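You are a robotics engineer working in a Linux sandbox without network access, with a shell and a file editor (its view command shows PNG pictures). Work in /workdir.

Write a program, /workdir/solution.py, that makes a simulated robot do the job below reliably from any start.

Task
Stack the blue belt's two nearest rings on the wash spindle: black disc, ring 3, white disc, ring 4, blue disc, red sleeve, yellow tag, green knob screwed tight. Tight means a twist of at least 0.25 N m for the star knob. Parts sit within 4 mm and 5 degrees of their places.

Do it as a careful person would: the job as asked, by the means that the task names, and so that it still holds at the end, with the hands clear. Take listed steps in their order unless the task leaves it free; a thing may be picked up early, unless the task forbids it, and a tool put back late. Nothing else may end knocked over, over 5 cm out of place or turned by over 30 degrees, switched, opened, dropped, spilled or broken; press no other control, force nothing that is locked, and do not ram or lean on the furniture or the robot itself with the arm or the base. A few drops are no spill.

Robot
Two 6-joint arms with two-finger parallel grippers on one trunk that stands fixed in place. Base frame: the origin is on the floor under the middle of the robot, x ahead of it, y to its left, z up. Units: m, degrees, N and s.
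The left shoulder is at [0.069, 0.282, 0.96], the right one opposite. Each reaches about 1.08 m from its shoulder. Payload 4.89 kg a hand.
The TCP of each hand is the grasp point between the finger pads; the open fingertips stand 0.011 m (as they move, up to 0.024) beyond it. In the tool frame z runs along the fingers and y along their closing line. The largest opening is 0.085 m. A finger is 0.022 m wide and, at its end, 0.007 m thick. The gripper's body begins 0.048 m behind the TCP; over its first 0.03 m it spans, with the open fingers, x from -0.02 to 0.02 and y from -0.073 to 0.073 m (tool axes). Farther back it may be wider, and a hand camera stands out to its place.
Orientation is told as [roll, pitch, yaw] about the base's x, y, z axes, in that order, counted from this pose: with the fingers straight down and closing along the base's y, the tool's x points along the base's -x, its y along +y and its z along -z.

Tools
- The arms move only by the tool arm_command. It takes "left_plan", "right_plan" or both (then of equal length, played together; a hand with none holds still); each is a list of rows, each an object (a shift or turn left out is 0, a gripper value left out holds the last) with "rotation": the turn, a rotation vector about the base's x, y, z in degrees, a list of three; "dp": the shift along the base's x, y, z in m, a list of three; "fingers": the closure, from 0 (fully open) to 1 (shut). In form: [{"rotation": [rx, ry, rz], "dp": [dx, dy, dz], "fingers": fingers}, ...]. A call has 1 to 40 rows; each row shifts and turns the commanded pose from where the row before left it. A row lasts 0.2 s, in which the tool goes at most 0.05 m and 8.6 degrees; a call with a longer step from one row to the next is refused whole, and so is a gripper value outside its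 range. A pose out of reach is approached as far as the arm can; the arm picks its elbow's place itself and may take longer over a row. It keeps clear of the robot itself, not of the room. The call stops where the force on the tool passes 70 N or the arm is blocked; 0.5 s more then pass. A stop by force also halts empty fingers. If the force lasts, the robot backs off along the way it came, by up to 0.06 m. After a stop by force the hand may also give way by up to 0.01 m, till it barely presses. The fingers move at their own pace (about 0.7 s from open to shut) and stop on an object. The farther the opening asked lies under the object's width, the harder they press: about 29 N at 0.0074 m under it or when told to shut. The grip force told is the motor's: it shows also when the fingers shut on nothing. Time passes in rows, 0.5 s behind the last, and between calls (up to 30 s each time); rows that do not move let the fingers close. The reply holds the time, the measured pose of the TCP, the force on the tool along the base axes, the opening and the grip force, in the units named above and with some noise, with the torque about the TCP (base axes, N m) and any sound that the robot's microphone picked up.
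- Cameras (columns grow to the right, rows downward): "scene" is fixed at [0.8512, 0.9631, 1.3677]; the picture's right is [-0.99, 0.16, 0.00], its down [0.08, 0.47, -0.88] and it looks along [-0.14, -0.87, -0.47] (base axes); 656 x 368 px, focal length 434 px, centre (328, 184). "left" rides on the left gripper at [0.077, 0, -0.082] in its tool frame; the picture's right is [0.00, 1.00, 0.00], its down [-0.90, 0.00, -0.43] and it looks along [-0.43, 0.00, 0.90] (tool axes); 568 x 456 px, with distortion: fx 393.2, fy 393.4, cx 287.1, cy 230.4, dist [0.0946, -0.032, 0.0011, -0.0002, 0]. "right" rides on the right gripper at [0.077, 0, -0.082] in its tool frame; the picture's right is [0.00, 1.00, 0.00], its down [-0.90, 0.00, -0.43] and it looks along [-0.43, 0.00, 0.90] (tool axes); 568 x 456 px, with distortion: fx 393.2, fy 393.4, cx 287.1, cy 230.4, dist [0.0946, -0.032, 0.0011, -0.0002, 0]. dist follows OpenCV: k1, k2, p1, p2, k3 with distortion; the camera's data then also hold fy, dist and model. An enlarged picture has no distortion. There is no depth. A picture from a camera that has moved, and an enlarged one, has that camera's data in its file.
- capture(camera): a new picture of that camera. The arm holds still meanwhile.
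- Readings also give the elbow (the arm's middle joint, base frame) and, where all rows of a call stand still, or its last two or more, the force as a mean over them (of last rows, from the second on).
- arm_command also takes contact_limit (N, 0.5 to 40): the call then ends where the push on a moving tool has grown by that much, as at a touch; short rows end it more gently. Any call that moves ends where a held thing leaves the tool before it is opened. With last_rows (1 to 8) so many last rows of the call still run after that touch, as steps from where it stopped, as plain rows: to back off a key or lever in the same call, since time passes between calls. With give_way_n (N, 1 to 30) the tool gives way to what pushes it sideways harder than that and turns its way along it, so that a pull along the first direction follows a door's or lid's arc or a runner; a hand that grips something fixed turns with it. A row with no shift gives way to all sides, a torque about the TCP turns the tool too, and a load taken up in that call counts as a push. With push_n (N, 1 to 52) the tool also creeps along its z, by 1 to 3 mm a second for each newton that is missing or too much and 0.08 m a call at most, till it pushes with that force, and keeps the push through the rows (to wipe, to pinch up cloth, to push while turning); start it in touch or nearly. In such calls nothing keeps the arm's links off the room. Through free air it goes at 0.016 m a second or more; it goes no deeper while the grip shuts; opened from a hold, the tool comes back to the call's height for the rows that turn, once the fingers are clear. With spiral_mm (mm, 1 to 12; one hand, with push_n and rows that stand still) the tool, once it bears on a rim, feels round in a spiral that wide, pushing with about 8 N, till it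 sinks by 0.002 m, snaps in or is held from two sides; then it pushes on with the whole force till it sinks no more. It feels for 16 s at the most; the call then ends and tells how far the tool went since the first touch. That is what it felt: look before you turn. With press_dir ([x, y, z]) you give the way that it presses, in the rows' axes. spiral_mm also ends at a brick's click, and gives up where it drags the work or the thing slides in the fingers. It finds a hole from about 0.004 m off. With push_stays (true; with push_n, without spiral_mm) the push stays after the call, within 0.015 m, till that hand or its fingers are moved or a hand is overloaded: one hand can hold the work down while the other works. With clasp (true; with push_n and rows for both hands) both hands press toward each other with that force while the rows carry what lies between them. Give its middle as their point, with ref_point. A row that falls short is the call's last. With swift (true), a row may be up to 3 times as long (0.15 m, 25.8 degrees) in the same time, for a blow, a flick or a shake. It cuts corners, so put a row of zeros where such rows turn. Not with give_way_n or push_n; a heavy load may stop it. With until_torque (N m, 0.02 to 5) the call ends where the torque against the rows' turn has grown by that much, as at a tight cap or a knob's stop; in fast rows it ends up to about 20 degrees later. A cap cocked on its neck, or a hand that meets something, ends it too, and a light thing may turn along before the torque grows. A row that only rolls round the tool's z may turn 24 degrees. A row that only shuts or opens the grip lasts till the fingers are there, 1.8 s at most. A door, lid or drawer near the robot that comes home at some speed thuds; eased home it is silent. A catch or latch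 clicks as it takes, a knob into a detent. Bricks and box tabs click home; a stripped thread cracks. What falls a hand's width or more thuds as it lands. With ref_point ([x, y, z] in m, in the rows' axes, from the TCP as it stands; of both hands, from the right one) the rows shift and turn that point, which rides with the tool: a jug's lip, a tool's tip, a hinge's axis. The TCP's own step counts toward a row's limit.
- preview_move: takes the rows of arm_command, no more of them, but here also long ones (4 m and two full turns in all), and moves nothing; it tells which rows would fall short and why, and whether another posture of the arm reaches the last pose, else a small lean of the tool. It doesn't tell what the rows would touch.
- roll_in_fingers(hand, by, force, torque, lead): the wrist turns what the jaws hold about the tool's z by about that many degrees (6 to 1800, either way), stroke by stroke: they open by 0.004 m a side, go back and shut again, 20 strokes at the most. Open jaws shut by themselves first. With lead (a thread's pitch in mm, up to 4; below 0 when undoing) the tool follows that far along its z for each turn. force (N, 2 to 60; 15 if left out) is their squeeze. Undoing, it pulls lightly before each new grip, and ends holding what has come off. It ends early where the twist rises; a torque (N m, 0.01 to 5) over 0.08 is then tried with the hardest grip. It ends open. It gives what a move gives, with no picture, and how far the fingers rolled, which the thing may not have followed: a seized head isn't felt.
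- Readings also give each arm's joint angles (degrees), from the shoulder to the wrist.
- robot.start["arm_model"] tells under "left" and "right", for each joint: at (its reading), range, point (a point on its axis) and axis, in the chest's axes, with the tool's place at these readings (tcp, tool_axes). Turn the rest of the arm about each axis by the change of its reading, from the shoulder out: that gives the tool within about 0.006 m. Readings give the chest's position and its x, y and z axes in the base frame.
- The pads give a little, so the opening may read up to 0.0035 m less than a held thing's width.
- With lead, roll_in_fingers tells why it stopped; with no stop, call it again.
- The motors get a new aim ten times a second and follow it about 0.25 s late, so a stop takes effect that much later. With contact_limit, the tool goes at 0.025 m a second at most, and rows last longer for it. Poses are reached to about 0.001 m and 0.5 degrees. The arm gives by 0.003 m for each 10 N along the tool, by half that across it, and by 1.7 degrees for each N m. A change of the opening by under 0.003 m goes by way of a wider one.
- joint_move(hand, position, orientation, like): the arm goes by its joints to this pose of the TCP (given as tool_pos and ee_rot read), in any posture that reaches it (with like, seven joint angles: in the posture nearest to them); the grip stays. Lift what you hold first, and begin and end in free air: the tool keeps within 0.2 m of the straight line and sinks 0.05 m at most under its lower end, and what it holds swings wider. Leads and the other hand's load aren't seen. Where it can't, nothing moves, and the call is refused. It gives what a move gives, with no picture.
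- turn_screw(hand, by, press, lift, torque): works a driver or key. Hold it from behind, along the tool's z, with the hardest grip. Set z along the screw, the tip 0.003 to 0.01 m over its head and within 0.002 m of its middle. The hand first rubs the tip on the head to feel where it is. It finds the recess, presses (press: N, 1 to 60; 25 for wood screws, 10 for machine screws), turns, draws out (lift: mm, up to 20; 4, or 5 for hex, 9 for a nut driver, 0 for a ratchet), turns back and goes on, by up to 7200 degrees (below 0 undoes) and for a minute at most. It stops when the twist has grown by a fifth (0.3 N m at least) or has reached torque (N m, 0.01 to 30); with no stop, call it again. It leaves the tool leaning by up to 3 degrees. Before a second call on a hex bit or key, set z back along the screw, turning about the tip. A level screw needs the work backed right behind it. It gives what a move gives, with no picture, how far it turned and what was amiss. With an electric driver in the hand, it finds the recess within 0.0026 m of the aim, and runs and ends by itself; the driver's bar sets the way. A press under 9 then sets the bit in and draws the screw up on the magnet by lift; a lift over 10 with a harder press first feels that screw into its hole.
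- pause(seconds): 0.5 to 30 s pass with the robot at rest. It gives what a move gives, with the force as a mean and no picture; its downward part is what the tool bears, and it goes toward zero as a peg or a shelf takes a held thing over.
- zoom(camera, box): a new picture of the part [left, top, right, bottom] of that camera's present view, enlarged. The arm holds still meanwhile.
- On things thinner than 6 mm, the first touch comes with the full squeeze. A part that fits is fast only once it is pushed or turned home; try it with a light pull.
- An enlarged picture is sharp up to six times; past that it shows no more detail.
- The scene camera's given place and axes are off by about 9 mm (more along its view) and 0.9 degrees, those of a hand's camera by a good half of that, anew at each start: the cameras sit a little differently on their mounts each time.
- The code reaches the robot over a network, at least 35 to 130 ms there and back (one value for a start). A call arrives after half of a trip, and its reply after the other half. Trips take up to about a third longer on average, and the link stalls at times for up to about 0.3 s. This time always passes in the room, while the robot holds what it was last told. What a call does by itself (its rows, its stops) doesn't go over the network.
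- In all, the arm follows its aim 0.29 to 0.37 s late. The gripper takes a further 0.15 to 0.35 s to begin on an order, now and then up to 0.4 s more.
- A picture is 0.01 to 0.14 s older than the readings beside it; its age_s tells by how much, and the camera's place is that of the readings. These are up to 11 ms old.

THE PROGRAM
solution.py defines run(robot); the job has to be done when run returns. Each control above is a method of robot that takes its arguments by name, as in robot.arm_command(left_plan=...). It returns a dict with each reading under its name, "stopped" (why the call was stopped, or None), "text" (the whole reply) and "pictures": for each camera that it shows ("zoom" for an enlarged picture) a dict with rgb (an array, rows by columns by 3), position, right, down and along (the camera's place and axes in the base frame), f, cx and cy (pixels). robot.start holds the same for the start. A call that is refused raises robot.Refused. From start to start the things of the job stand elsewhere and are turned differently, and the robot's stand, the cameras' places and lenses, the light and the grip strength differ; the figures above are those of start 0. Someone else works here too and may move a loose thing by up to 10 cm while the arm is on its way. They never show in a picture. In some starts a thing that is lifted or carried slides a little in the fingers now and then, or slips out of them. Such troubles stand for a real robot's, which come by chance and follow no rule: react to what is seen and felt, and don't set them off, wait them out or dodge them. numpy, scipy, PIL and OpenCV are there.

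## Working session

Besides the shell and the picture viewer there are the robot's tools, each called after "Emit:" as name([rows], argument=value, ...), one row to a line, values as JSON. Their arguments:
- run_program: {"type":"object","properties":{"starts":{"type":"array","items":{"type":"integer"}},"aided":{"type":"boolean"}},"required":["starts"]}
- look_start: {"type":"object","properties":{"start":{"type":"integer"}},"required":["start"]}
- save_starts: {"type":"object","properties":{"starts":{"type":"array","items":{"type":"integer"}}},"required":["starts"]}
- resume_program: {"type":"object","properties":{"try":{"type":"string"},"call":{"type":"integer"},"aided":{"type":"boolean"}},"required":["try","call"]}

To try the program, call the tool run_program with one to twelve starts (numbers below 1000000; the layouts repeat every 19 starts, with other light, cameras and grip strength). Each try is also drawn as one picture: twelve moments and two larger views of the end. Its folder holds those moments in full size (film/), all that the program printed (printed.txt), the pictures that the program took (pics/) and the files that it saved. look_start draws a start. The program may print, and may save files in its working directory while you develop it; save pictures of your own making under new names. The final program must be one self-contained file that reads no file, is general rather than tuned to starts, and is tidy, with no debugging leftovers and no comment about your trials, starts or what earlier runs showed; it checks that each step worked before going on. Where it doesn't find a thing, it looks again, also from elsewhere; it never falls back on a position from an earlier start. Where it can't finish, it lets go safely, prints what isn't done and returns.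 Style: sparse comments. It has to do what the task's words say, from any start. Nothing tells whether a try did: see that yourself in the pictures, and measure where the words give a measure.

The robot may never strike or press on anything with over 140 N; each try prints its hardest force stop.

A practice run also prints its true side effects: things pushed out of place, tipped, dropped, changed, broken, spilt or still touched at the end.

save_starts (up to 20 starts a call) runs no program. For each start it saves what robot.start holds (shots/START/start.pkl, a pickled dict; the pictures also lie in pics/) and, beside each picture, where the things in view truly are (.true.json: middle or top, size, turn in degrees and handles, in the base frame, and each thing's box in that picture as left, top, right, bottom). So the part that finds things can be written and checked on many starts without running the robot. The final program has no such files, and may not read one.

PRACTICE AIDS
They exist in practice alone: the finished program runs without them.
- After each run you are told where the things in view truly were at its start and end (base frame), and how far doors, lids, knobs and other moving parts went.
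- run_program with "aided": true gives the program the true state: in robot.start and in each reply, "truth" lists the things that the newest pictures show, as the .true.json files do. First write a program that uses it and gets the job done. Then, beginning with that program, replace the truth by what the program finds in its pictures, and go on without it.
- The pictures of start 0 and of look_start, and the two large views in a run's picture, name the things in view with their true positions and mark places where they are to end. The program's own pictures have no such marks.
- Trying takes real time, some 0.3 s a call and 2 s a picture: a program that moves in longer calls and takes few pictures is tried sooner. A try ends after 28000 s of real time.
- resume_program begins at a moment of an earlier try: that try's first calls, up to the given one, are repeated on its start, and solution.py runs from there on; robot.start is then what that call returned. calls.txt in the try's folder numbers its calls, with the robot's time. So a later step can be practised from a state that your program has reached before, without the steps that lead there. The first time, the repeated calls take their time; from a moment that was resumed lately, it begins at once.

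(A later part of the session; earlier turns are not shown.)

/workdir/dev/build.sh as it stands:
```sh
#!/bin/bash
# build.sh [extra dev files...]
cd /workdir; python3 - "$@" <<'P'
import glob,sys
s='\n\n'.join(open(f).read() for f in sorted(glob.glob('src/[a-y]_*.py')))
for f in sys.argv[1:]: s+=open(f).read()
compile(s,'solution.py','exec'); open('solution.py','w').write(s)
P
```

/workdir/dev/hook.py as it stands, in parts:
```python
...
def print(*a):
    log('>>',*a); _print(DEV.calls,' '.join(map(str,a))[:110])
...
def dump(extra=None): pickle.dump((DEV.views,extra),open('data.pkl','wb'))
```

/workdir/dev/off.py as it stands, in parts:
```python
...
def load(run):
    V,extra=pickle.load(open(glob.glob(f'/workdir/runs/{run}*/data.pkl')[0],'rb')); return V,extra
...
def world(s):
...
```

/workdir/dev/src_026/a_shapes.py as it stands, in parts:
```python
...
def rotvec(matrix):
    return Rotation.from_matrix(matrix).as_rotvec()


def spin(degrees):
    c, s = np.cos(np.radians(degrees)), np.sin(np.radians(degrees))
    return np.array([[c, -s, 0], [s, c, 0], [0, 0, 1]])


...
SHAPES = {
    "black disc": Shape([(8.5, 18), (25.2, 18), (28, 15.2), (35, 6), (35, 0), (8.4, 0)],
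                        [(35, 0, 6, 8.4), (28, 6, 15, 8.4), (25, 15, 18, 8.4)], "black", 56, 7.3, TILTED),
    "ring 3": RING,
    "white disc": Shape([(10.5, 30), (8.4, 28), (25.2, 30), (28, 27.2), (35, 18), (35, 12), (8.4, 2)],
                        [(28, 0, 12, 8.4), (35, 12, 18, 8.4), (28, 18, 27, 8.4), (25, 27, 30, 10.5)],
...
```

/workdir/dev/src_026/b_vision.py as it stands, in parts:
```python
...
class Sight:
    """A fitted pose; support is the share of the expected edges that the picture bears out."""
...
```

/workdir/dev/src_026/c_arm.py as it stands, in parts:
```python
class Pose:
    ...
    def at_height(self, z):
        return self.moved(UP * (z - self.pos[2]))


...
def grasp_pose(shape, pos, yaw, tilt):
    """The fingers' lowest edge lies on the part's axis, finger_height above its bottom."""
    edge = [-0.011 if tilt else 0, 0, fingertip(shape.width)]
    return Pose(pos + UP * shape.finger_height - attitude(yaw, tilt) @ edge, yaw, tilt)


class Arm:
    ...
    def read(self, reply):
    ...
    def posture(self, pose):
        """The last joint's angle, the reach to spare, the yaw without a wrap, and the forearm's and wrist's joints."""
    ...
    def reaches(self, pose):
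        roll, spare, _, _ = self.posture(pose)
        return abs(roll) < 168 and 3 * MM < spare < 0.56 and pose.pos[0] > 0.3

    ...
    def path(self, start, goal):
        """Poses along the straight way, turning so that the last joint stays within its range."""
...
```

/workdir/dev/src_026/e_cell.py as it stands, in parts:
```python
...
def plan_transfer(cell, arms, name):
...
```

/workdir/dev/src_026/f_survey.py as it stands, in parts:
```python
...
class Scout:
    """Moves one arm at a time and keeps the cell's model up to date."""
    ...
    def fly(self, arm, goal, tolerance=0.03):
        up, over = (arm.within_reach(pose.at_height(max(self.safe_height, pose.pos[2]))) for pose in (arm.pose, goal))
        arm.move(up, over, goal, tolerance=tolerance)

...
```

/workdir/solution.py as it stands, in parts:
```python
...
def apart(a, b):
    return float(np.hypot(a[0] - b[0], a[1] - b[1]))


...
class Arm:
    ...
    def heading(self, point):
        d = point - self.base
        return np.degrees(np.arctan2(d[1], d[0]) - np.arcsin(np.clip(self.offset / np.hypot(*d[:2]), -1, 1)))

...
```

Emit:
run_program(starts=[200,201,202,203,204,205,206,207,208,209,210,211])

```text
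start 200: the program ran to its end; ended at 899 s after 304 calls; force stops 0; side effects: none; picture: runs/026_start200/film.png
truly, at the start (base frame, m): wash spindle middle [0.663, -0.411, 0.874], turned 102.0 degrees; black disc middle [0.737, -0.084, 0.809], turned -1.0 degrees; white disc middle [0.609, 0.203, 0.815], turned -18.0 degrees; blue disc middle [0.709, 0.126, 0.816], turned -90.0 degrees; red sleeve middle [0.524, 0.174, 0.81], turned -141.0 degrees; yellow lot tag middle [0.577, 0.061, 0.805], turned 16.0 degrees; steel ring middle [0.84, -0.305, 0.893], turned -15.0 degrees; steel ring middle [0.987, -0.285, 0.893], turned -145.0 degrees; star knob middle [0.559, -0.11, 0.811], turned 35.0 degrees; steel ring middle [0.809, 0.243, 0.818], turned -90.0 degrees; parts tray middle [0.855, 0.15, 0.809], turned -90.0 degrees; bench scale tare button middle [0.774, 0.365, 0.819], slid to -0.0 (shut 0.0, open 0.002)
truly, at the end (base frame, m): wash spindle middle [0.663, -0.411, 0.874], turned 102.0 degrees; black disc middle [0.663, -0.411, 0.829], turned -25.0 degrees; white disc middle [0.663, -0.411, 0.855], turned -75.0 degrees; blue disc middle [0.663, -0.412, 0.888], turned -130.0 degrees; red sleeve middle [0.664, -0.411, 0.914], turned 168.0 degrees; yellow lot tag middle [0.664, -0.411, 0.929], turned -30.0 degrees; steel ring middle [0.663, -0.41, 0.839], turned -30.0 degrees; steel ring middle [0.662, -0.411, 0.871], turned -154.0 degrees; star knob middle [0.663, -0.411, 0.945], turned -26.0 degrees
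truly, parts that move: bench scale tare button slides from 0 (shut) to 2 (open) mm: -0 at the start, -0 to -0 on the way, -0 at the end; gauge block drawer slides from 0 (shut) to 360 (open) mm: 0 at the start, 0 to 0 on the way, 0 at the end; demagnetiser pulse button slides from 0 (shut) to 4 (open) mm: -0 at the start, -0 to -0 on the way, -0 at the end; gauge platen slides from 0 (shut) to 55 (open) mm: -0 at the start, -0 to -0 on the way, -0 at the end
Trying again: stopped in row 7 (right hand): the held thing left the tool; the commanded pose is now the measured one.
All parts are stacked and the knob is tight.

start 201: the program ran to its end; ended at 1108 s after 452 calls; force stops 0; side effects: none; picture: runs/026_start201/film.png
truly, at the start (base frame, m): wash spindle middle [0.578, -0.097, 0.874], turned -93.0 degrees; black disc middle [0.507, 0.095, 0.809], turned 145.0 degrees; white disc middle [0.625, 0.077, 0.815], turned 130.0 degrees; blue disc middle [0.481, 0.362, 0.816], turned 180.0 degrees; red sleeve middle [0.618, 0.308, 0.81], turned -163.0 degrees; yellow lot tag middle [0.631, 0.429, 0.805], turned -141.0 degrees; steel ring middle [0.796, -0.21, 0.893], turned -23.0 degrees; steel ring middle [0.917, -0.216, 0.893], turned -65.0 degrees; star knob middle [0.502, 0.269, 0.811], turned -54.0 degrees; steel ring middle [0.759, 0.343, 0.818], turned -90.0 degrees; parts tray middle [0.805, 0.25, 0.809], turned -90.0 degrees; steel ring middle [0.852, 0.25, 0.818], turned -22.0 degrees; bench scale tare button middle [0.724, 0.465, 0.819], slid to -0.0 (shut 0.0, open 0.002); steel ring middle [0.852, 0.343, 0.818], turned -39.0 degrees; demagnetiser pulse button middle [0.968, 0.318, 0.856], slid to -0.0 (shut 0.0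, open 0.004); bench scale middle [0.81, 0.52, 0.809], turned -90.0 degrees
truly, at the end (base frame, m): wash spindle middle [0.634, -0.077, 0.874], turned -89.0 degrees; white disc middle [0.635, -0.077, 0.855], turned 120.0 degrees; blue disc middle [0.481, 0.362, 0.816], turned 180.0 degrees; red sleeve middle [0.618, 0.308, 0.81], turned -163.0 degrees; yellow lot tag middle [0.631, 0.429, 0.805], turned -141.0 degrees; steel ring middle [0.634, -0.076, 0.839], turned -13.0 degrees; steel ring middle [0.635, -0.077, 0.871], turned -55.0 degrees; star knob middle [0.502, 0.269, 0.811], turned -54.0 degrees
truly, parts that move: bench scale tare button slides from 0 (shut) to 2 (open) mm: -0 at the start, -0 to -0 on the way, -0 at the end; demagnetiser pulse button slides from 0 (shut) to 4 (open) mm: -0 at the start, -0 to -0 on the way, -0 at the end; gauge block drawer slides from 0 (shut) to 360 (open) mm: 0 at the start, 0 to 0 on the way, 0 at the end
Trying again: the right hand did not arrive.
Trying again: the right hand did not arrive.
Trying again: the right hand did not arrive.
Trying again: the right hand did not arrive.
Trying again: the right hand did not arrive.
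Trying again: the right hand did not arrive.
Trying again: the right hand did not arrive.
Trying again: the right hand did not arrive.
Trying again: the right hand did not arrive.
Trying again: the right hand did not arrive.
Trying again: the right hand did not arrive.
Trying again: the right hand did not arrive.
Stopped: the blue disc could not be set on the spindle.
Not done: blue disc, red sleeve, yellow tag, green knob.

start 202: the program ran to its end; ended at 831 s after 290 calls; force stops 0; side effects: none; picture: runs/026_start202/film.png
truly, at the start (base frame, m): wash spindle middle [0.633, -0.136, 0.874], turned -131.0 degrees; black disc middle [0.51, 0.035, 0.809], turned -102.0 degrees; white disc middle [0.6, 0.152, 0.815], turned -108.0 degrees; blue disc middle [0.501, 0.345, 0.816], turned -82.0 degrees; red sleeve middle [0.609, 0.064, 0.81], turned 8.0 degrees; yellow lot tag middle [0.477, 0.132, 0.805], turned 31.0 degrees; steel ring middle [0.823, -0.308, 0.893], turned -21.0 degrees; steel ring middle [1.014, -0.31, 0.893], turned -159.0 degrees; star knob middle [0.612, -0.003, 0.811], turned -149.0 degrees; steel ring middle [0.759, 0.243, 0.818], turned -90.0 degrees; bench scale tare button middle [0.724, 0.365, 0.819], slid to -0.0 (shut 0.0, open 0.002); parts tray middle [0.805, 0.15, 0.809], turned -90.0 degrees; steel ring middle [0.852, 0.15, 0.818], turned -22.0 degrees; steel ring middle [0.852, 0.243, 0.818], turned -39.0 degrees; bench scale middle [0.81, 0.42, 0.809], turned -90.0 degrees; gauge block drawer middle [0.603, 0.33, 0.687], slid to 0.0 (shut 0.0, open 0.36)
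truly, at the end (base frame, m): wash spindle middle [0.633, -0.136, 0.874], turned -132.0 degrees; black disc middle [0.632, -0.137, 0.829], turned -110.0 degrees; white disc middle [0.633, -0.136, 0.855], turned -129.0 degrees; blue disc middle [0.633, -0.137, 0.888], turned -121.0 degrees; red sleeve middle [0.633, -0.137, 0.914], turned -7.0 degrees; yellow lot tag middle [0.633, -0.137, 0.929], turned 5.0 degrees; steel ring middle [0.634, -0.136, 0.839], turned -7.0 degrees; steel ring middle [0.634, -0.135, 0.871], turned -149.0 degrees; star knob middle [0.633, -0.136, 0.945], turned 170.0 degrees
truly, parts that move: bench scale tare button slides from 0 (shut) to 2 (open) mm: -0 at the start, -0 to -0 on the way, -0 at the end; gauge block drawer slides from 0 (shut) to 360 (open) mm: 0 at the start, 0 to 0 on the way, 0 at the end; gauge platen slides from 0 (shut) to 55 (open) mm: -0 at the start, -0 to -0 on the way, -0 at the end; demagnetiser pulse button slides from 0 (shut) to 4 (open) mm: -0 at the start, -0 to -0 on the way, -0 at the end
All parts are stacked and the knob is tight.

start 203: the program ran to its end; ended at 775 s after 267 calls; force stops 0; side effects: none; picture: runs/026_start203/film.png
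truly, at the start (base frame, m): wash spindle middle [0.534, -0.158, 0.874], turned 56.0 degrees; black disc middle [0.436, 0.043, 0.809], turned 42.0 degrees; white disc middle [0.55, 0.037, 0.815], turned -36.0 degrees; blue disc middle [0.605, 0.195, 0.816], turned -99.0 degrees; red sleeve middle [0.528, 0.215, 0.81], turned 176.0 degrees; yellow lot tag middle [0.453, 0.226, 0.805], turned -66.0 degrees; steel ring middle [0.759, -0.299, 0.893], turned 10.0 degrees; steel ring middle [0.882, -0.31, 0.893], turned 112.0 degrees; star knob middle [0.462, 0.334, 0.811], turned 40.0 degrees; bench scale tare button middle [0.674, 0.365, 0.819], slid to -0.0 (shut 0.0, open 0.002); steel ring middle [0.709, 0.243, 0.818], turned -90.0 degrees; steel ring middle [0.802, 0.243, 0.818], turned -39.0 degrees; bench scale middle [0.76, 0.42, 0.809], turned -90.0 degrees; parts tray middle [0.755, 0.15, 0.809], turned -90.0 degrees; steel ring middle [0.802, 0.15, 0.818], turned -22.0 degrees; demagnetiser pulse button middle [0.918, 0.218, 0.856], slid to -0.0 (shut 0.0, open 0.004)
truly, at the end (base frame, m): wash spindle middle [0.534, -0.158, 0.874], turned 56.0 degrees; black disc middle [0.534, -0.159, 0.829], turned 17.0 degrees; white disc middle [0.534, -0.158, 0.855], turned -56.0 degrees; blue disc middle [0.534, -0.159, 0.888], turned -145.0 degrees; red sleeve middle [0.534, -0.159, 0.914], turned 141.0 degrees; yellow lot tag middle [0.534, -0.159, 0.929], turned -106.0 degrees; steel ring middle [0.534, -0.16, 0.839], turned 30.0 degrees; steel ring middle [0.534, -0.159, 0.871], turned 122.0 degrees; star knob middle [0.534, -0.158, 0.945], turned -38.0 degrees
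truly, parts that move: bench scale tare button slides from 0 (shut) to 2 (open) mm: -0 at the start, -0 to -0 on the way, -0 at the end; demagnetiser pulse button slides from 0 (shut) to 4 (open) mm: -0 at the start, -0 to -0 on the way, -0 at the end; gauge block drawer slides from 0 (shut) to 360 (open) mm: 0 at the start, 0 to 0 on the way, 0 at the end; height gauge zero button slides from 0 (shut) to 4 (open) mm: -0 at the start, -0 to -0 on the way, -0 at the end; ramp roller turns from 0 (shut) to 360 (open) degrees: 0 at the start, 0 to 0 on the way, 0 at the end; ramp roller turns from 0 (shut) to 360 (open) degrees: 0 at the start, 0 to 0 on the way, 0 at the end; ramp roller turns from 0 (shut) to 360 (open) degrees: 0 at the start, 0 to 0 on the way, 0 at the end; ramp roller turns from 0 (shut) to 360 (open) degrees: 0 at the start, 0 to 0 on the way, 0 at the end
All parts are stacked and the knob is tight.

start 204: the program ran to its end; ended at 800 s after 280 calls; force stops 0; side effects: none; picture: runs/026_start204/film.png
truly, at the start (base frame, m): wash spindle middle [0.557, 0.015, 0.874], turned -96.0 degrees; black disc middle [0.465, 0.174, 0.809], turned 155.0 degrees; white disc middle [0.58, 0.189, 0.815], turned 91.0 degrees; blue disc middle [0.455, 0.522, 0.816], turned 94.0 degrees; red sleeve middle [0.478, 0.324, 0.81], turned -176.0 degrees; yellow lot tag middle [0.539, 0.467, 0.805], turned -93.0 degrees; steel ring middle [0.74, -0.162, 0.893], turned -20.0 degrees; steel ring middle [0.845, -0.16, 0.893], turned -65.0 degrees; star knob middle [0.602, 0.301, 0.811], turned -124.0 degrees; steel ring middle [0.709, 0.393, 0.818], turned -90.0 degrees; bench scale tare button middle [0.674, 0.515, 0.819],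 slid to -0.0 (shut 0.0, open 0.002); parts tray middle [0.755, 0.3, 0.809], turned -90.0 degrees; steel ring middle [0.802, 0.393, 0.818], turned -39.0 degrees; steel ring middle [0.802, 0.3, 0.818], turned -22.0 degrees; bench scale middle [0.76, 0.57, 0.809], turned -90.0 degrees; demagnetiser pulse button middle [0.918, 0.368, 0.856], slid to -0.0 (shut 0.0, open 0.004)
truly, at the end (base frame, m): wash spindle middle [0.556, 0.015, 0.874], turned -96.0 degrees; black disc middle [0.556, 0.015, 0.829], turned 134.0 degrees; white disc middle [0.556, 0.015, 0.855], turned 71.0 degrees; blue disc middle [0.557, 0.015, 0.888], turned 24.0 degrees; red sleeve middle [0.557, 0.015, 0.914], turned 160.0 degrees; yellow lot tag middle [0.556, 0.016, 0.929], turned -149.0 degrees; steel ring middle [0.556, 0.014, 0.839], turned 10.0 degrees; steel ring middle [0.557, 0.014, 0.871], turned -61.0 degrees; star knob middle [0.556, 0.015, 0.945], turned 171.0 degrees
truly, parts that move: bench scale tare button slides from 0 (shut) to 2 (open) mm: -0 at the start, -0 to -0 on the way, -0 at the end; demagnetiser pulse button slides from 0 (shut) to 4 (open) mm: -0 at the start, -0 to -0 on the way, -0 at the end; gauge block drawer slides from 0 (shut) to 360 (open) mm: 0 at the start, 0 to 0 on the way, 0 at the end; ramp roller turns from 0 (shut) to 360 (open) degrees: 0 at the start, 0 to 0 on the way, 0 at the end; ramp roller turns from 0 (shut) to 360 (open) degrees: 0 at the start, 0 to 0 on the way, 0 at the end
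All parts are stacked and the knob is tight.

start 205: the program ran to its end; ended at 875 s after 321 calls; force stops 0; side effects: none; picture: runs/026_start205/film.png
truly, at the start (base frame, m): wash spindle middle [0.591, -0.189, 0.874], turned -108.0 degrees; black disc middle [0.48, -0.035, 0.809], turned 103.0 degrees; white disc middle [0.639, -0.03, 0.815], turned -12.0 degrees; blue disc middle [0.628, 0.154, 0.816], turned -100.0 degrees; red sleeve middle [0.633, 0.362, 0.81], turned -15.0 degrees; yellow lot tag middle [0.496, 0.094, 0.805], turned 167.0 degrees; steel ring middle [0.789, -0.265, 0.893], turned -22.0 degrees; steel ring middle [0.895, -0.26, 0.893], turned -65.0 degrees; star knob middle [0.602, 0.267, 0.811], turned -22.0 degrees; steel ring middle [0.759, 0.293, 0.818], turned -90.0 degrees
truly, at the end (base frame, m): wash spindle middle [0.591, -0.189, 0.874], turned -108.0 degrees; black disc middle [0.591, -0.189, 0.829], turned 83.0 degrees; white disc middle [0.592, -0.189, 0.855], turned 103.0 degrees; blue disc middle [0.592, -0.189, 0.888], turned -130.0 degrees; red sleeve middle [0.591, -0.19, 0.914], turned -66.0 degrees; yellow lot tag middle [0.591, -0.19, 0.929], turned 137.0 degrees; steel ring middle [0.592, -0.189, 0.839], turned 8.0 degrees; steel ring middle [0.592, -0.189, 0.871], turned -50.0 degrees; star knob middle [0.591, -0.189, 0.945], turned -91.0 degrees
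truly, parts that move: bench scale tare button slides from 0 (shut) to 2 (open) mm: -0 at the start, -0 to -0 on the way, -0 at the end; gauge block drawer slides from 0 (shut) to 360 (open) mm: 0 at the start, 0 to 0 on the way, 0 at the end; height gauge zero button slides from 0 (shut) to 4 (open) mm: -0 at the start, -0 to -0 on the way, -0 at the end; gauge platen slides from 0 (shut) to 55 (open) mm: -0 at the start, -0 to -0 on the way, -0 at the end
Trying again: stopped in row 15 (right hand): the held thing left the tool; the commanded pose is now the measured one.
All parts are stacked and the knob is tight.

start 206: the program ran to its end; ended at 1014 s after 340 calls; force stops 0; side effects: none; picture: runs/026_start206/film.png
truly, at the start (base frame, m): wash spindle middle [0.738, -0.094, 0.874], turned -1.0 degrees; black disc middle [0.584, 0.159, 0.809], turned 84.0 degrees; white disc middle [0.697, 0.061, 0.815], turned -19.0 degrees; blue disc middle [0.73, 0.189, 0.816], turned -113.0 degrees; red sleeve middle [0.685, 0.386, 0.81], turned 115.0 degrees; yellow lot tag middle [0.573, 0.303, 0.805], turned -61.0 degrees; steel ring middle [0.92, -0.258, 0.893], turned -21.0 degrees; steel ring middle [1.044, -0.256, 0.893], turned -152.0 degrees; star knob middle [0.659, 0.31, 0.811], turned -137.0 degrees; bench scale tare button middle [0.824, 0.415, 0.819], slid to -0.0 (shut 0.0, open 0.002); steel ring middle [0.859, 0.293, 0.818], turned -90.0 degrees
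truly, at the end (base frame, m): wash spindle middle [0.804, -0.081, 0.874], turned 0.0 degrees; white disc middle [0.805, -0.081, 0.855], turned -25.0 degrees; blue disc middle [0.804, -0.081, 0.888], turned -138.0 degrees; red sleeve middle [0.804, -0.081, 0.914], turned 74.0 degrees; yellow lot tag middle [0.804, -0.081, 0.929], turned -91.0 degrees; steel ring middle [0.804, -0.081, 0.839], turned -7.0 degrees; steel ring middle [0.805, -0.08, 0.871], turned -143.0 degrees; star knob middle [0.804, -0.081, 0.945], turned 150.0 degrees
truly, parts that move: bench scale tare button slides from 0 (shut) to 2 (open) mm: -0 at the start, -0 to -0 on the way, -0 at the end; gauge block drawer slides from 0 (shut) to 360 (open) mm: 0 at the start, 0 to 0 on the way, 0 at the end; demagnetiser pulse button slides from 0 (shut) to 4 (open) mm: -0 at the start, -0 to -0 on the way, -0 at the end; ramp roller turns from 0 (shut) to 360 (open) degrees: 0 at the start, 0 to 0 on the way, 0 at the end; gauge platen slides from 0 (shut) to 55 (open) mm: -0 at the start, -0 to -0 on the way, -0 at the end; ramp roller turns from 0 (shut) to 360 (open) degrees: 0 at the start, 0 to 0 on the way, 0 at the end; ramp roller turns from 0 (shut) to 360 (open) degrees: 0 at the start, 0 to 0 on the way, 0 at the end; ramp roller turns from 0 (shut) to 360 (open) degrees: 0 at the start, 0 to 0 on the way, 0 at the end
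Trying again: the spindle is not where it was.
All parts are stacked and the knob is tight.

start 207: the program ran to its end; ended at 913 s after 309 calls; force stops 0; side effects: none; picture: runs/026_start207/film.png
truly, at the start (base frame, m): wash spindle middle [0.74, -0.242, 0.874], turned 32.0 degrees; black disc middle [0.651, -0.106, 0.809], turned -112.0 degrees; white disc middle [0.79, -0.089, 0.815], turned 110.0 degrees; blue disc middle [0.684, 0.148, 0.816], turned -60.0 degrees; red sleeve middle [0.814, 0.125, 0.81], turned 126.0 degrees; yellow lot tag middle [0.68, 0.299, 0.805], turned -106.0 degrees; steel ring middle [0.961, -0.339, 0.893], turned 2.0 degrees; steel ring middle [1.11, -0.384, 0.893], turned 5.0 degrees; star knob middle [0.798, 0.302, 0.811], turned -169.0 degrees
truly, at the end (base frame, m): wash spindle middle [0.658, -0.271, 0.874], turned 32.0 degrees; black disc middle [0.657, -0.271, 0.829], turned -127.0 degrees; white disc middle [0.657, -0.271, 0.855], turned 95.0 degrees; blue disc middle [0.658, -0.271, 0.888], turned -95.0 degrees; red sleeve middle [0.658, -0.271, 0.914], turned 14.0 degrees; yellow lot tag middle [0.658, -0.271, 0.929], turned -156.0 degrees; steel ring middle [0.657, -0.271, 0.839], turned 37.0 degrees; steel ring middle [0.658, -0.27, 0.871], turned 96.0 degrees; star knob middle [0.658, -0.271, 0.945], turned 103.0 degrees
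truly, parts that move: bench scale tare button slides from 0 (shut) to 2 (open) mm: -0 at the start, -0 to -0 on the way, -0 at the end; gauge block drawer slides from 0 (shut) to 360 (open) mm: 0 at the start, 0 to 0 on the way, 0 at the end; demagnetiser pulse button slides from 0 (shut) to 4 (open) mm: -0 at the start, -0 to -0 on the way, -0 at the end; height gauge zero button slides from 0 (shut) to 4 (open) mm: -0 at the start, -0 to -0 on the way, -0 at the end; ramp roller turns from 0 (shut) to 360 (open) degrees: 0 at the start, 0 to 0 on the way, 0 at the end; ramp roller turns from 0 (shut) to 360 (open) degrees: 0 at the start, 0 to 0 on the way, 0 at the end; ramp roller turns from 0 (shut) to 360 (open) degrees: 0 at the start, 0 to 0 on the way, 0 at the end; ramp roller turns from 0 (shut) to 360 (open) degrees: 0 at the start, 0 to 0 on the way, 0 at the end
All parts are stacked and the knob is tight.

start 208: the program ran to its end; ended at 836 s after 302 calls; force stops 0; side effects: none; picture: runs/026_start208/film.png
truly, at the start (base frame, m): wash spindle middle [0.803, -0.171, 0.874], turned 142.0 degrees; black disc middle [0.621, -0.096, 0.809], turned 29.0 degrees; white disc middle [0.697, 0.016, 0.815], turned 53.0 degrees; blue disc middle [0.67, 0.161, 0.816], turned -119.0 degrees; red sleeve middle [0.543, 0.159, 0.81], turned 141.0 degrees; yellow lot tag middle [0.552, 0.092, 0.805], turned 94.0 degrees; steel ring middle [0.826, -0.336, 0.893], turned -41.0 degrees; steel ring middle [1.026, -0.328, 0.893], turned -57.0 degrees; star knob middle [0.637, 0.307, 0.811], turned 113.0 degrees; steel ring middle [0.809, 0.243, 0.818], turned -90.0 degrees; bench scale tare button middle [0.774, 0.365, 0.819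], slid to -0.0 (shut 0.0, open 0.002); parts tray middle [0.855, 0.15, 0.809], turned -90.0 degrees; steel ring middle [0.902, 0.243, 0.818], turned -39.0 degrees; steel ring middle [0.902, 0.15, 0.818], turned -22.0 degrees
truly, at the end (base frame, m): wash spindle middle [0.803, -0.171, 0.874], turned 142.0 degrees; black disc middle [0.803, -0.171, 0.829], turned 19.0 degrees; blue disc middle [0.803, -0.171, 0.888], turned -143.0 degrees; red sleeve middle [0.803, -0.171, 0.914], turned 116.0 degrees; yellow lot tag middle [0.803, -0.171, 0.929], turned 85.0 degrees; steel ring middle [0.803, -0.17, 0.839], turned 3.0 degrees; steel ring middle [0.804, -0.171, 0.871], turned -33.0 degrees; star knob middle [0.803, -0.171, 0.945], turned 38.0 degrees
truly, parts that move: bench scale tare button slides from 0 (shut) to 2 (open) mm: -0 at the start, -0 to -0 on the way, -0 at the end; gauge block drawer slides from 0 (shut) to 360 (open) mm: 0 at the start, 0 to 0 on the way, 0 at the end; demagnetiser pulse button slides from 0 (shut) to 4 (open) mm: -0 at the start, -0 to -0 on the way, -0 at the end; height gauge zero button slides from 0 (shut) to 4 (open) mm: -0 at the start, -0 to -0 on the way, -0 at the end; gauge platen slides from 0 (shut) to 55 (open) mm: -0 at the start, -0 to -0 on the way, -0 at the end; demagnetiser switch turns from 0 (shut) to 60 (open) degrees: 0 at the start, 0 to 0 on the way, 0 at the end
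All parts are stacked and the knob is tight.

start 209: the program ran to its end; ended at 779 s after 285 calls; force stops 0; side effects: none; picture: runs/026_start209/film.png
truly, at the start (base frame, m): wash spindle middle [0.756, -0.11, 0.874], turned 116.0 degrees; black disc middle [0.605, 0.231, 0.809], turned -125.0 degrees; white disc middle [0.688, 0.065, 0.815], turned -25.0 degrees; blue disc middle [0.738, 0.184, 0.816], turned 145.0 degrees; red sleeve middle [0.689, 0.284, 0.81], turned 128.0 degrees; yellow lot tag middle [0.673, 0.451, 0.805], turned -177.0 degrees; steel ring middle [0.938, -0.208, 0.893], turned -17.0 degrees; steel ring middle [1.045, -0.211, 0.893], turned -65.0 degrees; star knob middle [0.788, 0.357, 0.811], turned 154.0 degrees; steel ring middle [0.909, 0.343, 0.818], turned -90.0 degrees; bench scale tare button middle [0.874, 0.465, 0.819], slid to -0.0 (shut 0.0, open 0.002)
truly, at the end (base frame, m): wash spindle middle [0.756, -0.11, 0.874], turned 116.0 degrees; white disc middle [0.757, -0.109, 0.855], turned -42.0 degrees; blue disc middle [0.757, -0.11, 0.888], turned 124.0 degrees; red sleeve middle [0.756, -0.11, 0.914], turned 105.0 degrees; yellow lot tag middle [0.756, -0.11, 0.929], turned 139.0 degrees; steel ring middle [0.757, -0.11, 0.839], turned -17.0 degrees; steel ring middle [0.757, -0.109, 0.871], turned -60.0 degrees; star knob middle [0.756, -0.11, 0.945], turned 84.0 degrees
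truly, parts that move: bench scale tare button slides from 0 (shut) to 2 (open) mm: -0 at the start, -0 to -0 on the way, -0 at the end; gauge block drawer slides from 0 (shut) to 360 (open) mm: 0 at the start, 0 to 0 on the way, 0 at the end; demagnetiser pulse button slides from 0 (shut) to 4 (open) mm: -0 at the start, -0 to -0 on the way, -0 at the end; ramp roller turns from 0 (shut) to 360 (open) degrees: 0 at the start, 0 to 0 on the way, 0 at the end; ramp roller turns from 0 (shut) to 360 (open) degrees: 0 at the start, 0 to 0 on the way, 0 at the end; ramp roller turns from 0 (shut) to 360 (open) degrees: 0 at the start, 0 to 0 on the way, 0 at the end; gauge platen slides from 0 (shut) to 55 (open) mm: -0 at the start, -0 to -0 on the way, -0 at the end; demagnetiser switch turns from 0 (shut) to 60 (open) degrees: 0 at the start, 0 to 0 on the way, 0 at the end
All parts are stacked and the knob is tight.

start 210: the program ran to its end; ended at 939 s after 323 calls; force stops 0; side effects: none; picture: runs/026_start210/film.png
truly, at the start (base frame, m): wash spindle middle [0.666, -0.019, 0.874], turned 170.0 degrees; black disc middle [0.491, 0.167, 0.809], turned -22.0 degrees; white disc middle [0.635, 0.144, 0.815], turned -82.0 degrees; blue disc middle [0.628, 0.322, 0.816], turned -95.0 degrees; red sleeve middle [0.602, 0.487, 0.81], turned 148.0 degrees; yellow lot tag middle [0.518, 0.418, 0.805], turned 68.0 degrees; steel ring middle [0.797, -0.151, 0.893], turned -19.0 degrees; steel ring middle [0.904, -0.163, 0.893], turned -69.0 degrees; star knob middle [0.539, 0.261, 0.811], turned -78.0 degrees; steel ring middle [0.759, 0.393, 0.818], turned -90.0 degrees; bench scale tare button middle [0.724, 0.515, 0.819],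 slid to -0.0 (shut 0.0, open 0.002); parts tray middle [0.805, 0.3, 0.809], turned -90.0 degrees; gauge block drawer middle [0.603, 0.48, 0.687], slid to 0.0 (shut 0.0, open 0.36); steel ring middle [0.852, 0.393, 0.818], turned -39.0 degrees
truly, at the end (base frame, m): wash spindle middle [0.666, -0.02, 0.874], turned 169.0 degrees; black disc middle [0.666, -0.02, 0.829], turned -28.0 degrees; white disc middle [0.665, -0.02, 0.855], turned -93.0 degrees; blue disc middle [0.666, -0.02, 0.888], turned -129.0 degrees; red sleeve middle [0.666, -0.02, 0.914], turned 101.0 degrees; yellow lot tag middle [0.666, -0.02, 0.929], turned 32.0 degrees; steel ring middle [0.666, -0.019, 0.839], turned -5.0 degrees; steel ring middle [0.666, -0.019, 0.871], turned -55.0 degrees; star knob middle [0.666, -0.02, 0.945], turned -137.0 degrees
truly, parts that move: bench scale tare button slides from 0 (shut) to 2 (open) mm: -0 at the start, -0 to -0 on the way, -0 at the end; gauge block drawer slides from 0 (shut) to 360 (open) mm: 0 at the start, 0 to 0 on the way, 0 at the end; demagnetiser pulse button slides from 0 (shut) to 4 (open) mm: -0 at the start, -0 to -0 on the way, -0 at the end; height gauge zero button slides from 0 (shut) to 4 (open) mm: -0 at the start, -0 to -0 on the way, -0 at the end; gauge platen slides from 0 (shut) to 55 (open) mm: -0 at the start, -0 to -0 on the way, -0 at the end
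Trying again: the red sleeve is not where it was.
All parts are stacked and the knob is tight.

start 211: the program ran to its end; ended at 854 s after 311 calls; force stops 0; side effects: none; picture: runs/026_start211/film.png
truly, at the start (base frame, m): wash spindle middle [0.717, -0.145, 0.874], turned 43.0 degrees; black disc middle [0.69, 0.084, 0.809], turned -142.0 degrees; white disc middle [0.805, -0.007, 0.815], turned -15.0 degrees; blue disc middle [0.734, 0.216, 0.816], turned -123.0 degrees; red sleeve middle [0.597, 0.332, 0.81], turned -170.0 degrees; yellow lot tag middle [0.606, 0.223, 0.805], turned -92.0 degrees; steel ring middle [0.901, -0.257, 0.893], turned -18.0 degrees; steel ring middle [0.995, -0.261, 0.893], turned -65.0 degrees; star knob middle [0.693, 0.349, 0.811], turned 105.0 degrees
truly, at the end (base frame, m): wash spindle middle [0.717, -0.145, 0.874], turned 43.0 degrees; black disc middle [0.716, -0.146, 0.829], turned -157.0 degrees; white disc middle [0.716, -0.146, 0.855], turned -24.0 degrees; blue disc middle [0.716, -0.145, 0.888], turned -153.0 degrees; red sleeve middle [0.716, -0.145, 0.914], turned 146.0 degrees; yellow lot tag middle [0.717, -0.146, 0.929], turned -122.0 degrees; steel ring middle [0.717, -0.145, 0.839], turned -3.0 degrees; steel ring middle [0.716, -0.145, 0.871], turned -60.0 degrees; star knob middle [0.717, -0.145, 0.945], turned 31.0 degrees
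truly, parts that move: bench scale tare button slides from 0 (shut) to 2 (open) mm: -0 at the start, -0 to -0 on the way, -0 at the end; gauge block drawer slides from 0 (shut) to 360 (open) mm: 0 at the start, 0 to 0 on the way, 0 at the end; demagnetiser pulse button slides from 0 (shut) to 4 (open) mm: -0 at the start, -0 to -0 on the way, -0 at the end; demagnetiser switch turns from 0 (shut) to 60 (open) degrees: 0 at the start, 0 to 0 on the way, 0 at the end
Trying again: the green knob left the fingers.
All parts are stacked and the knob is tight.
```

View /workdir/runs/026_start201/film.png

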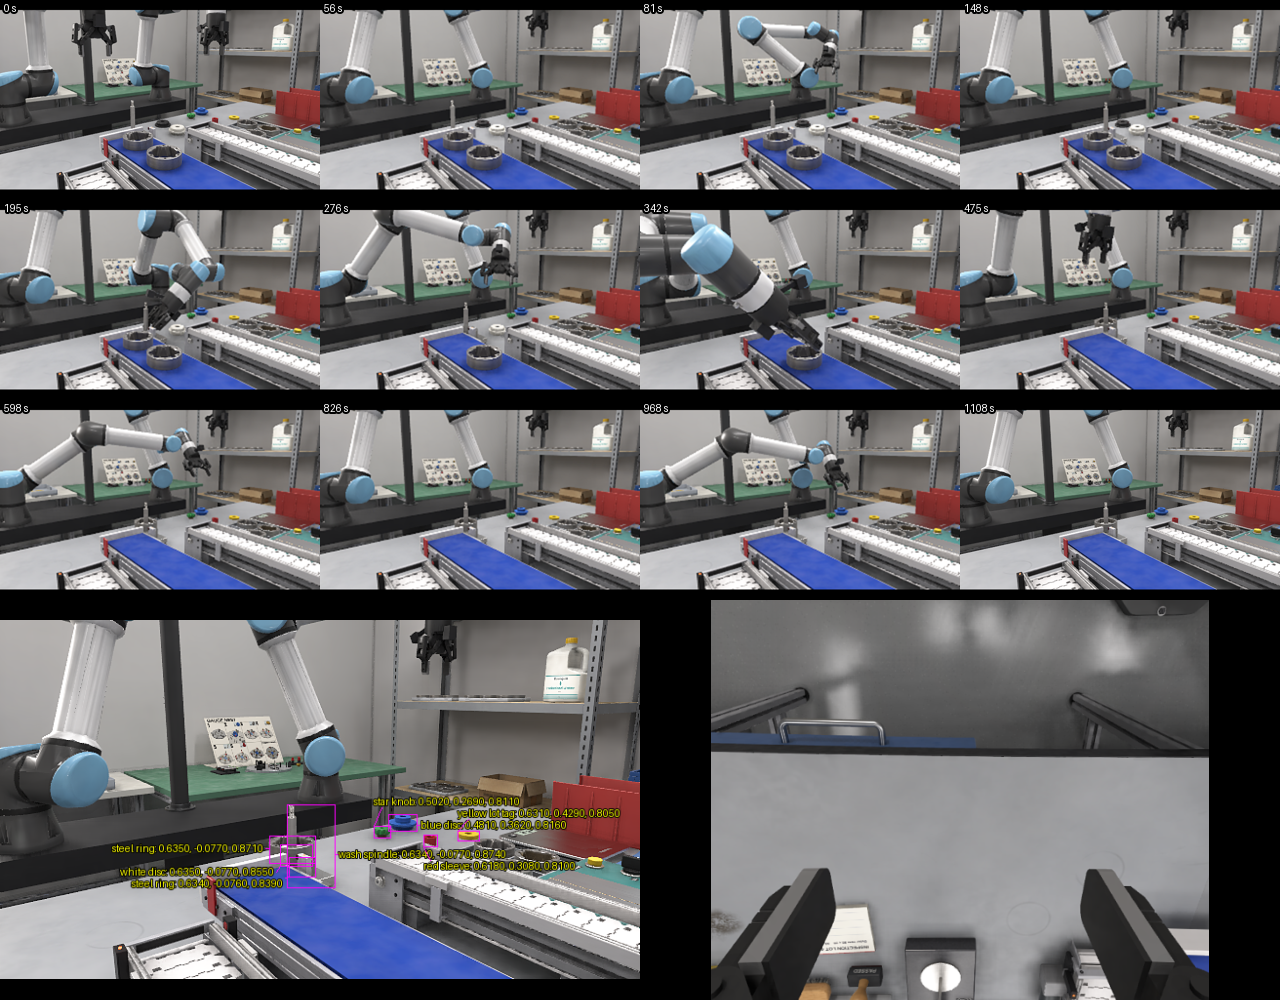

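```bash
cd /workdir; sed -n '165,205p' runs/026_start201/calls.txt | tr '\n' ';' | cut -c1-1500; echo; ls runs/026_start201/pics | sed -n '1,3p;$p'; cat > dev/t41.py <<'P'
exec(open('dev/off.py').read())
arms,c=world(11)
c.spindle=Sight(np.array([.634,-.077,.8]),spin(-89)); c.stacked=tuple(list(SHAPES)[:4])
for n in c.stacked: del c.parts[n]
p=plan_transfer(c,arms,'blue disc'); print(p.arm.side,p.tilt,p.take_yaw,p.set_yaw,p.merit)
g=grasp_pose(SHAPES['blue disc'],c.parts['blue disc'].pos,p.take_yaw,p.tilt)
for z in (g.pos[2],1.004):
    r=p.arm.posture(g.at_height(z)); print(g.pos.round(3),r[:3],np.round(r[3],3).tolist())
print([a.base for a in arms])
P
python3 dev/t41.py
```

```text
165 391.0 s capture;166 394.8 s arm_command;167 394.9 s capture;168 396.2 s arm_command;169 401.1 s arm_command;170 402.3 s arm_command;171 403.3 s arm_command;172 404.7 s arm_command;173 406.7 s arm_command;174 407.9 s arm_command;175 409.9 s arm_command;176 415.2 s arm_command;177 415.4 s capture;178 420.1 s arm_command;179 423.1 s arm_command;180 423.1 s capture;181 426.3 s arm_command;182 426.4 s capture;183 429.6 s arm_command;184 429.8 s capture;185 442.1 s arm_command;186 442.1 s capture;187 446.1 s arm_command;188 452.7 s arm_command;189 454.1 s arm_command;190 454.2 s capture;191 458.0 s arm_command;192 458.1 s capture;193 459.4 s arm_command;194 462.8 s arm_command;195 463.8 s arm_command;196 464.8 s arm_command;197 466.8 s arm_command;198 467.9 s arm_command;199 469.5 s arm_command;200 474.7 s arm_command;201 474.8 s capture;202 479.6 s arm_command;203 482.6 s arm_command;204 482.7 s capture;205 486.0 s arm_command;

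000_left.json
000_left.png
000_right.json
495_right.png
right 45 170 140 4.99984925393886
[0.473 0.363 0.844] (np.float64(-111.82782650218087), np.float64(0.07439810823031745), np.int64(170)) [[0.227, -0.076, 1.145], [0.383, 0.248, 0.988], [0.263, 0.306, 0.988], [0.305, 0.393, 1.015]]
[0.473 0.363 0.844] (np.float64(-111.82782650218087), np.float64(0.05131498474707197), np.int64(170)) [[0.214, -0.102, 1.197], [0.383, 0.248, 1.149], [0.263, 0.306, 1.149], [0.305, 0.393, 1.175]]
[array([0.0601, 0.4199, 0.9601]), array([ 0.0601, -0.4201,  0.9601])]
```

```bash
cd /workdir; cat > dev/x6.py <<'P'

import pickle
def run(robot):
    job=Scout(robot); L,R=job.arms; rng=np.random.default_rng(1); out=[]
    for a in job.arms: job.fly(a,a.rest)
    def ask(arm,pose):
        rows,pos,rot=[],arm.pos,arm.rot
        over=pose.at_height(max(1.004,pose.pos[2]))
        P=arm.path(arm.pose,over); P=P[::-1][::max(1,len(P)//12)][::-1]+[pose]
        for p in P:
            rows.append({'dp':(p.pos-pos).tolist(),'rotation':np.degrees(rotvec(p.rot@rot.T)).tolist()}); pos,rot=p.pos,p.rot
        r=robot.preview_move(**{arm.side+'_plan':rows}); return len(rows),r['text']
    for arm in job.arms:
        other=R if arm is L else L
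        job.fly(arm,Pose([.55,np.sign(arm.base[1])*.15,1.1],0,0))
        if arm is R: print(ask(R,Pose([.473,.363,.844],170,45)))
        n=0
        while n<130:
            pose=Pose([rng.uniform(.32,.62),-np.sign(arm.base[1])*rng.uniform(-.5,.55),rng.uniform(.82,1.0)],rng.uniform(-180,180) if n%3==0 else rng.uniform(100,260),rng.choice([45,45,55,0]))
            if not(arm.reaches(pose) and arm.reaches(pose.at_height(1.004))): continue
            n+=1; out.append((arm.side,pose.pos,pose.yaw,pose.tilt,*ask(arm,pose)))
        job.fly(arm,arm.rest)
    pickle.dump(out,open('prev.pkl','wb'))
P
dev/build.sh dev/x6.py
```

```text
(no output)
```

Emit:
run_program(starts=[11], aided=true)

```text
start 11: the program ran to its end; ended at 38 s after 267 calls; force stops 0; side effects: none; picture: runs/027_start11/film.png
truly, at the start (base frame, m): wash spindle middle [0.578, -0.097, 0.874], turned -93.0 degrees; black disc middle [0.507, 0.095, 0.809], turned 145.0 degrees; white disc middle [0.625, 0.077, 0.815], turned 130.0 degrees; blue disc middle [0.481, 0.362, 0.816], turned 180.0 degrees; red sleeve middle [0.618, 0.308, 0.81], turned -163.0 degrees; yellow lot tag middle [0.631, 0.429, 0.805], turned -141.0 degrees; steel ring middle [0.796, -0.21, 0.893], turned -23.0 degrees; steel ring middle [0.917, -0.216, 0.893], turned -65.0 degrees; star knob middle [0.502, 0.269, 0.811], turned -54.0 degrees; steel ring middle [0.759, 0.343, 0.818], turned -90.0 degrees; bench scale tare button middle [0.724, 0.465, 0.819], slid to -0.0 (shut 0.0, open 0.002); parts tray middle [0.805, 0.25, 0.809], turned -90.0 degrees
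truly, at the end (base frame, m): wash spindle middle [0.578, -0.097, 0.874], turned -93.0 degrees; black disc middle [0.507, 0.095, 0.809], turned 145.0 degrees; white disc middle [0.625, 0.077, 0.815], turned 130.0 degrees; blue disc middle [0.481, 0.362, 0.816], turned 180.0 degrees; red sleeve middle [0.618, 0.308, 0.81], turned -163.0 degrees; yellow lot tag middle [0.631, 0.429, 0.805], turned -141.0 degrees; steel ring middle [0.796, -0.21, 0.893], turned -23.0 degrees; steel ring middle [0.917, -0.216, 0.893], turned -65.0 degrees; star knob middle [0.502, 0.269, 0.811], turned -54.0 degrees
truly, parts that move: bench scale tare button slides from 0 (shut) to 2 (open) mm: -0 at the start, -0 to -0 on the way, -0 at the end
(23, 'right hand would fall short: row 23 (row 23: the arm would meet the other arm; short by 0.102 m and 0.0 degrees; no clear posture reaches the last pose from here; it does with the tool turned by [3.0, 15.0, 0.0] degrees about the base axes)')
```

```bash
cd /workdir; cp dev/solution_026.py solution.py; cat > dev/t42.py <<'P'
exec(open('dev/off.py').read())
import re
arms,c=world(11); A={a.side:a for a in arms}
def links(a,p):
    j=a.posture(p)[3]; side=spin(a.heading(p.pos-a.tool*p.rot[:,2])).T[1]
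    sh=a.base+a.offset*side
    return np.vstack([np.linspace(u,v,10) for u,v in zip((a.base,sh,j[0]+a.offset*side,*j),(sh,j[0]+a.offset*side,*j,p.pos))])
R=[]
for side,pos,yaw,tilt,n,t in pickle.load(open('runs/027_start11/prev.pkl','rb')):
    a=A[side]; o=A['left' if side=='right' else 'right']; p=Pose(pos,yaw,tilt); O=links(o,o.rest)
    d=min(np.linalg.norm(links(a,q)[:,None]-O,axis=2).min() for q in (p,p.at_height(1.004)))
    dw=min(apart(j,o.base) for j in a.posture(p)[3])
    R.append((d,dw,side,pos.round(2).tolist(),round(yaw),tilt,n,round(min(j[0] for j in a.posture(p)[3][1:]),2),re.sub('; no clear.*|; another.*','',t)[:150]))
R.sort(); print([(a.offset,a.upper,a.fore,a.link,a.tool) for a in arms])
for i,r in enumerate(R):
    if i<14 or 'short' in r[-1]: print('%.3f %.3f'%r[:2],*r[2:])
print(len(R))
P
python3 dev/t42.py
```

```text
[(np.float64(-0.13406211), np.float64(0.42496132614768156), np.float64(0.3920110667528334), np.float64(0.09993146999999998), np.float64(0.242)), (np.float64(0.13401861999999998), np.float64(0.42496537365243725), np.float64(0.3920021281817143), np.float64(0.10000868999999998), np.float64(0.24199319999999996))]
0.015 0.065 right [0.33, 0.49, 0.85] 189 55 14 0.11 right hand would fall short: row 11, 12, 13, 14 (row 11: the arm would meet the other arm; short by 0.048 m and 13.0 degrees
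0.028 0.149 right [0.36, 0.34, 0.86] 176 45 24 0.16 right hand would fall short: row 20, 21, 22, 23, 24 (row 20: the arm would meet the other arm; short by 0.006 m and 2.0 degrees
0.045 0.192 right [0.32, 0.34, 0.98] -154 45 15 0.14 right hand would fall short: row 12, 13, 14, 15 (row 12: the arm would meet the other arm; short by 0.025 m and 10.0 degrees
0.047 0.147 right [0.4, 0.48, 0.88] 190 45 14 0.2 right hand would fall short: row 12, 13, 14 (row 12: the arm would meet the other arm; short by 0.007 m and 2.0 degrees
0.048 0.125 left [0.35, -0.51, 0.96] 154 45 15 0.17 left hand would fall short: row 12, 13, 14, 15 (row 12: the arm would meet the other arm; short by 0.047 m and 15.0 degrees
0.057 0.124 right [0.35, 0.52, 0.97] 208 45 15 0.17 right hand would fall short: row 12, 13, 14, 15 (row 12: the arm would meet the other arm; short by 0.049 m and 15.0 degrees
0.059 0.213 right [0.33, 0.31, 0.84] 203 45 15 0.14 right hand would fall short: row 12, 13, 14, 15 (row 12: the arm would meet the other arm; short by 0.016 m and 7.0 degrees
0.074 0.189 left [0.44, -0.54, 0.89] 148 55 15 0.24 left hand would fall short: row 13, 14, 15 (row 13: the arm would meet the other arm; short by 0.032 m and 10.0 degrees
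0.095 0.245 right [0.4, 0.22, 0.84] 182 55 13 0.16 right hand would fall short: row 11, 12, 13 (row 11: the arm would meet the other arm; short by 0.01 m and 4.0 degrees
0.097 0.204 right [0.48, 0.39, 0.91] 163 55 23 0.25 right hand would fall short: row 23 (row 23: the arm would meet the other arm; short by 0.072 m and 0.0 degrees
0.100 0.215 left [0.42, -0.29, 0.88] 221 45 20 0.25 left hand would fall short: row 20 (row 20: the arm would meet the other arm; short by 0.012 m and 0.0 degrees
0.103 0.230 left [0.32, -0.17, 0.86] 253 45 16 0.24 left hand would fall short: row 16 (row 16: the arm would meet the other arm; short by 0.027 m and 0.0 degrees
0.104 0.232 right [0.46, 0.37, 0.95] 183 45 13 0.25 right hand would fall short: row 13 (row 13: the arm would meet the other arm; short by 0.014 m and 0.0 degrees
0.109 0.240 left [0.43, -0.41, 0.87] 152 45 15 0.25 left hand would fall short: row 15 (row 15: the arm would meet the other arm; short by 0.086 m and 0.0 degrees
260
```

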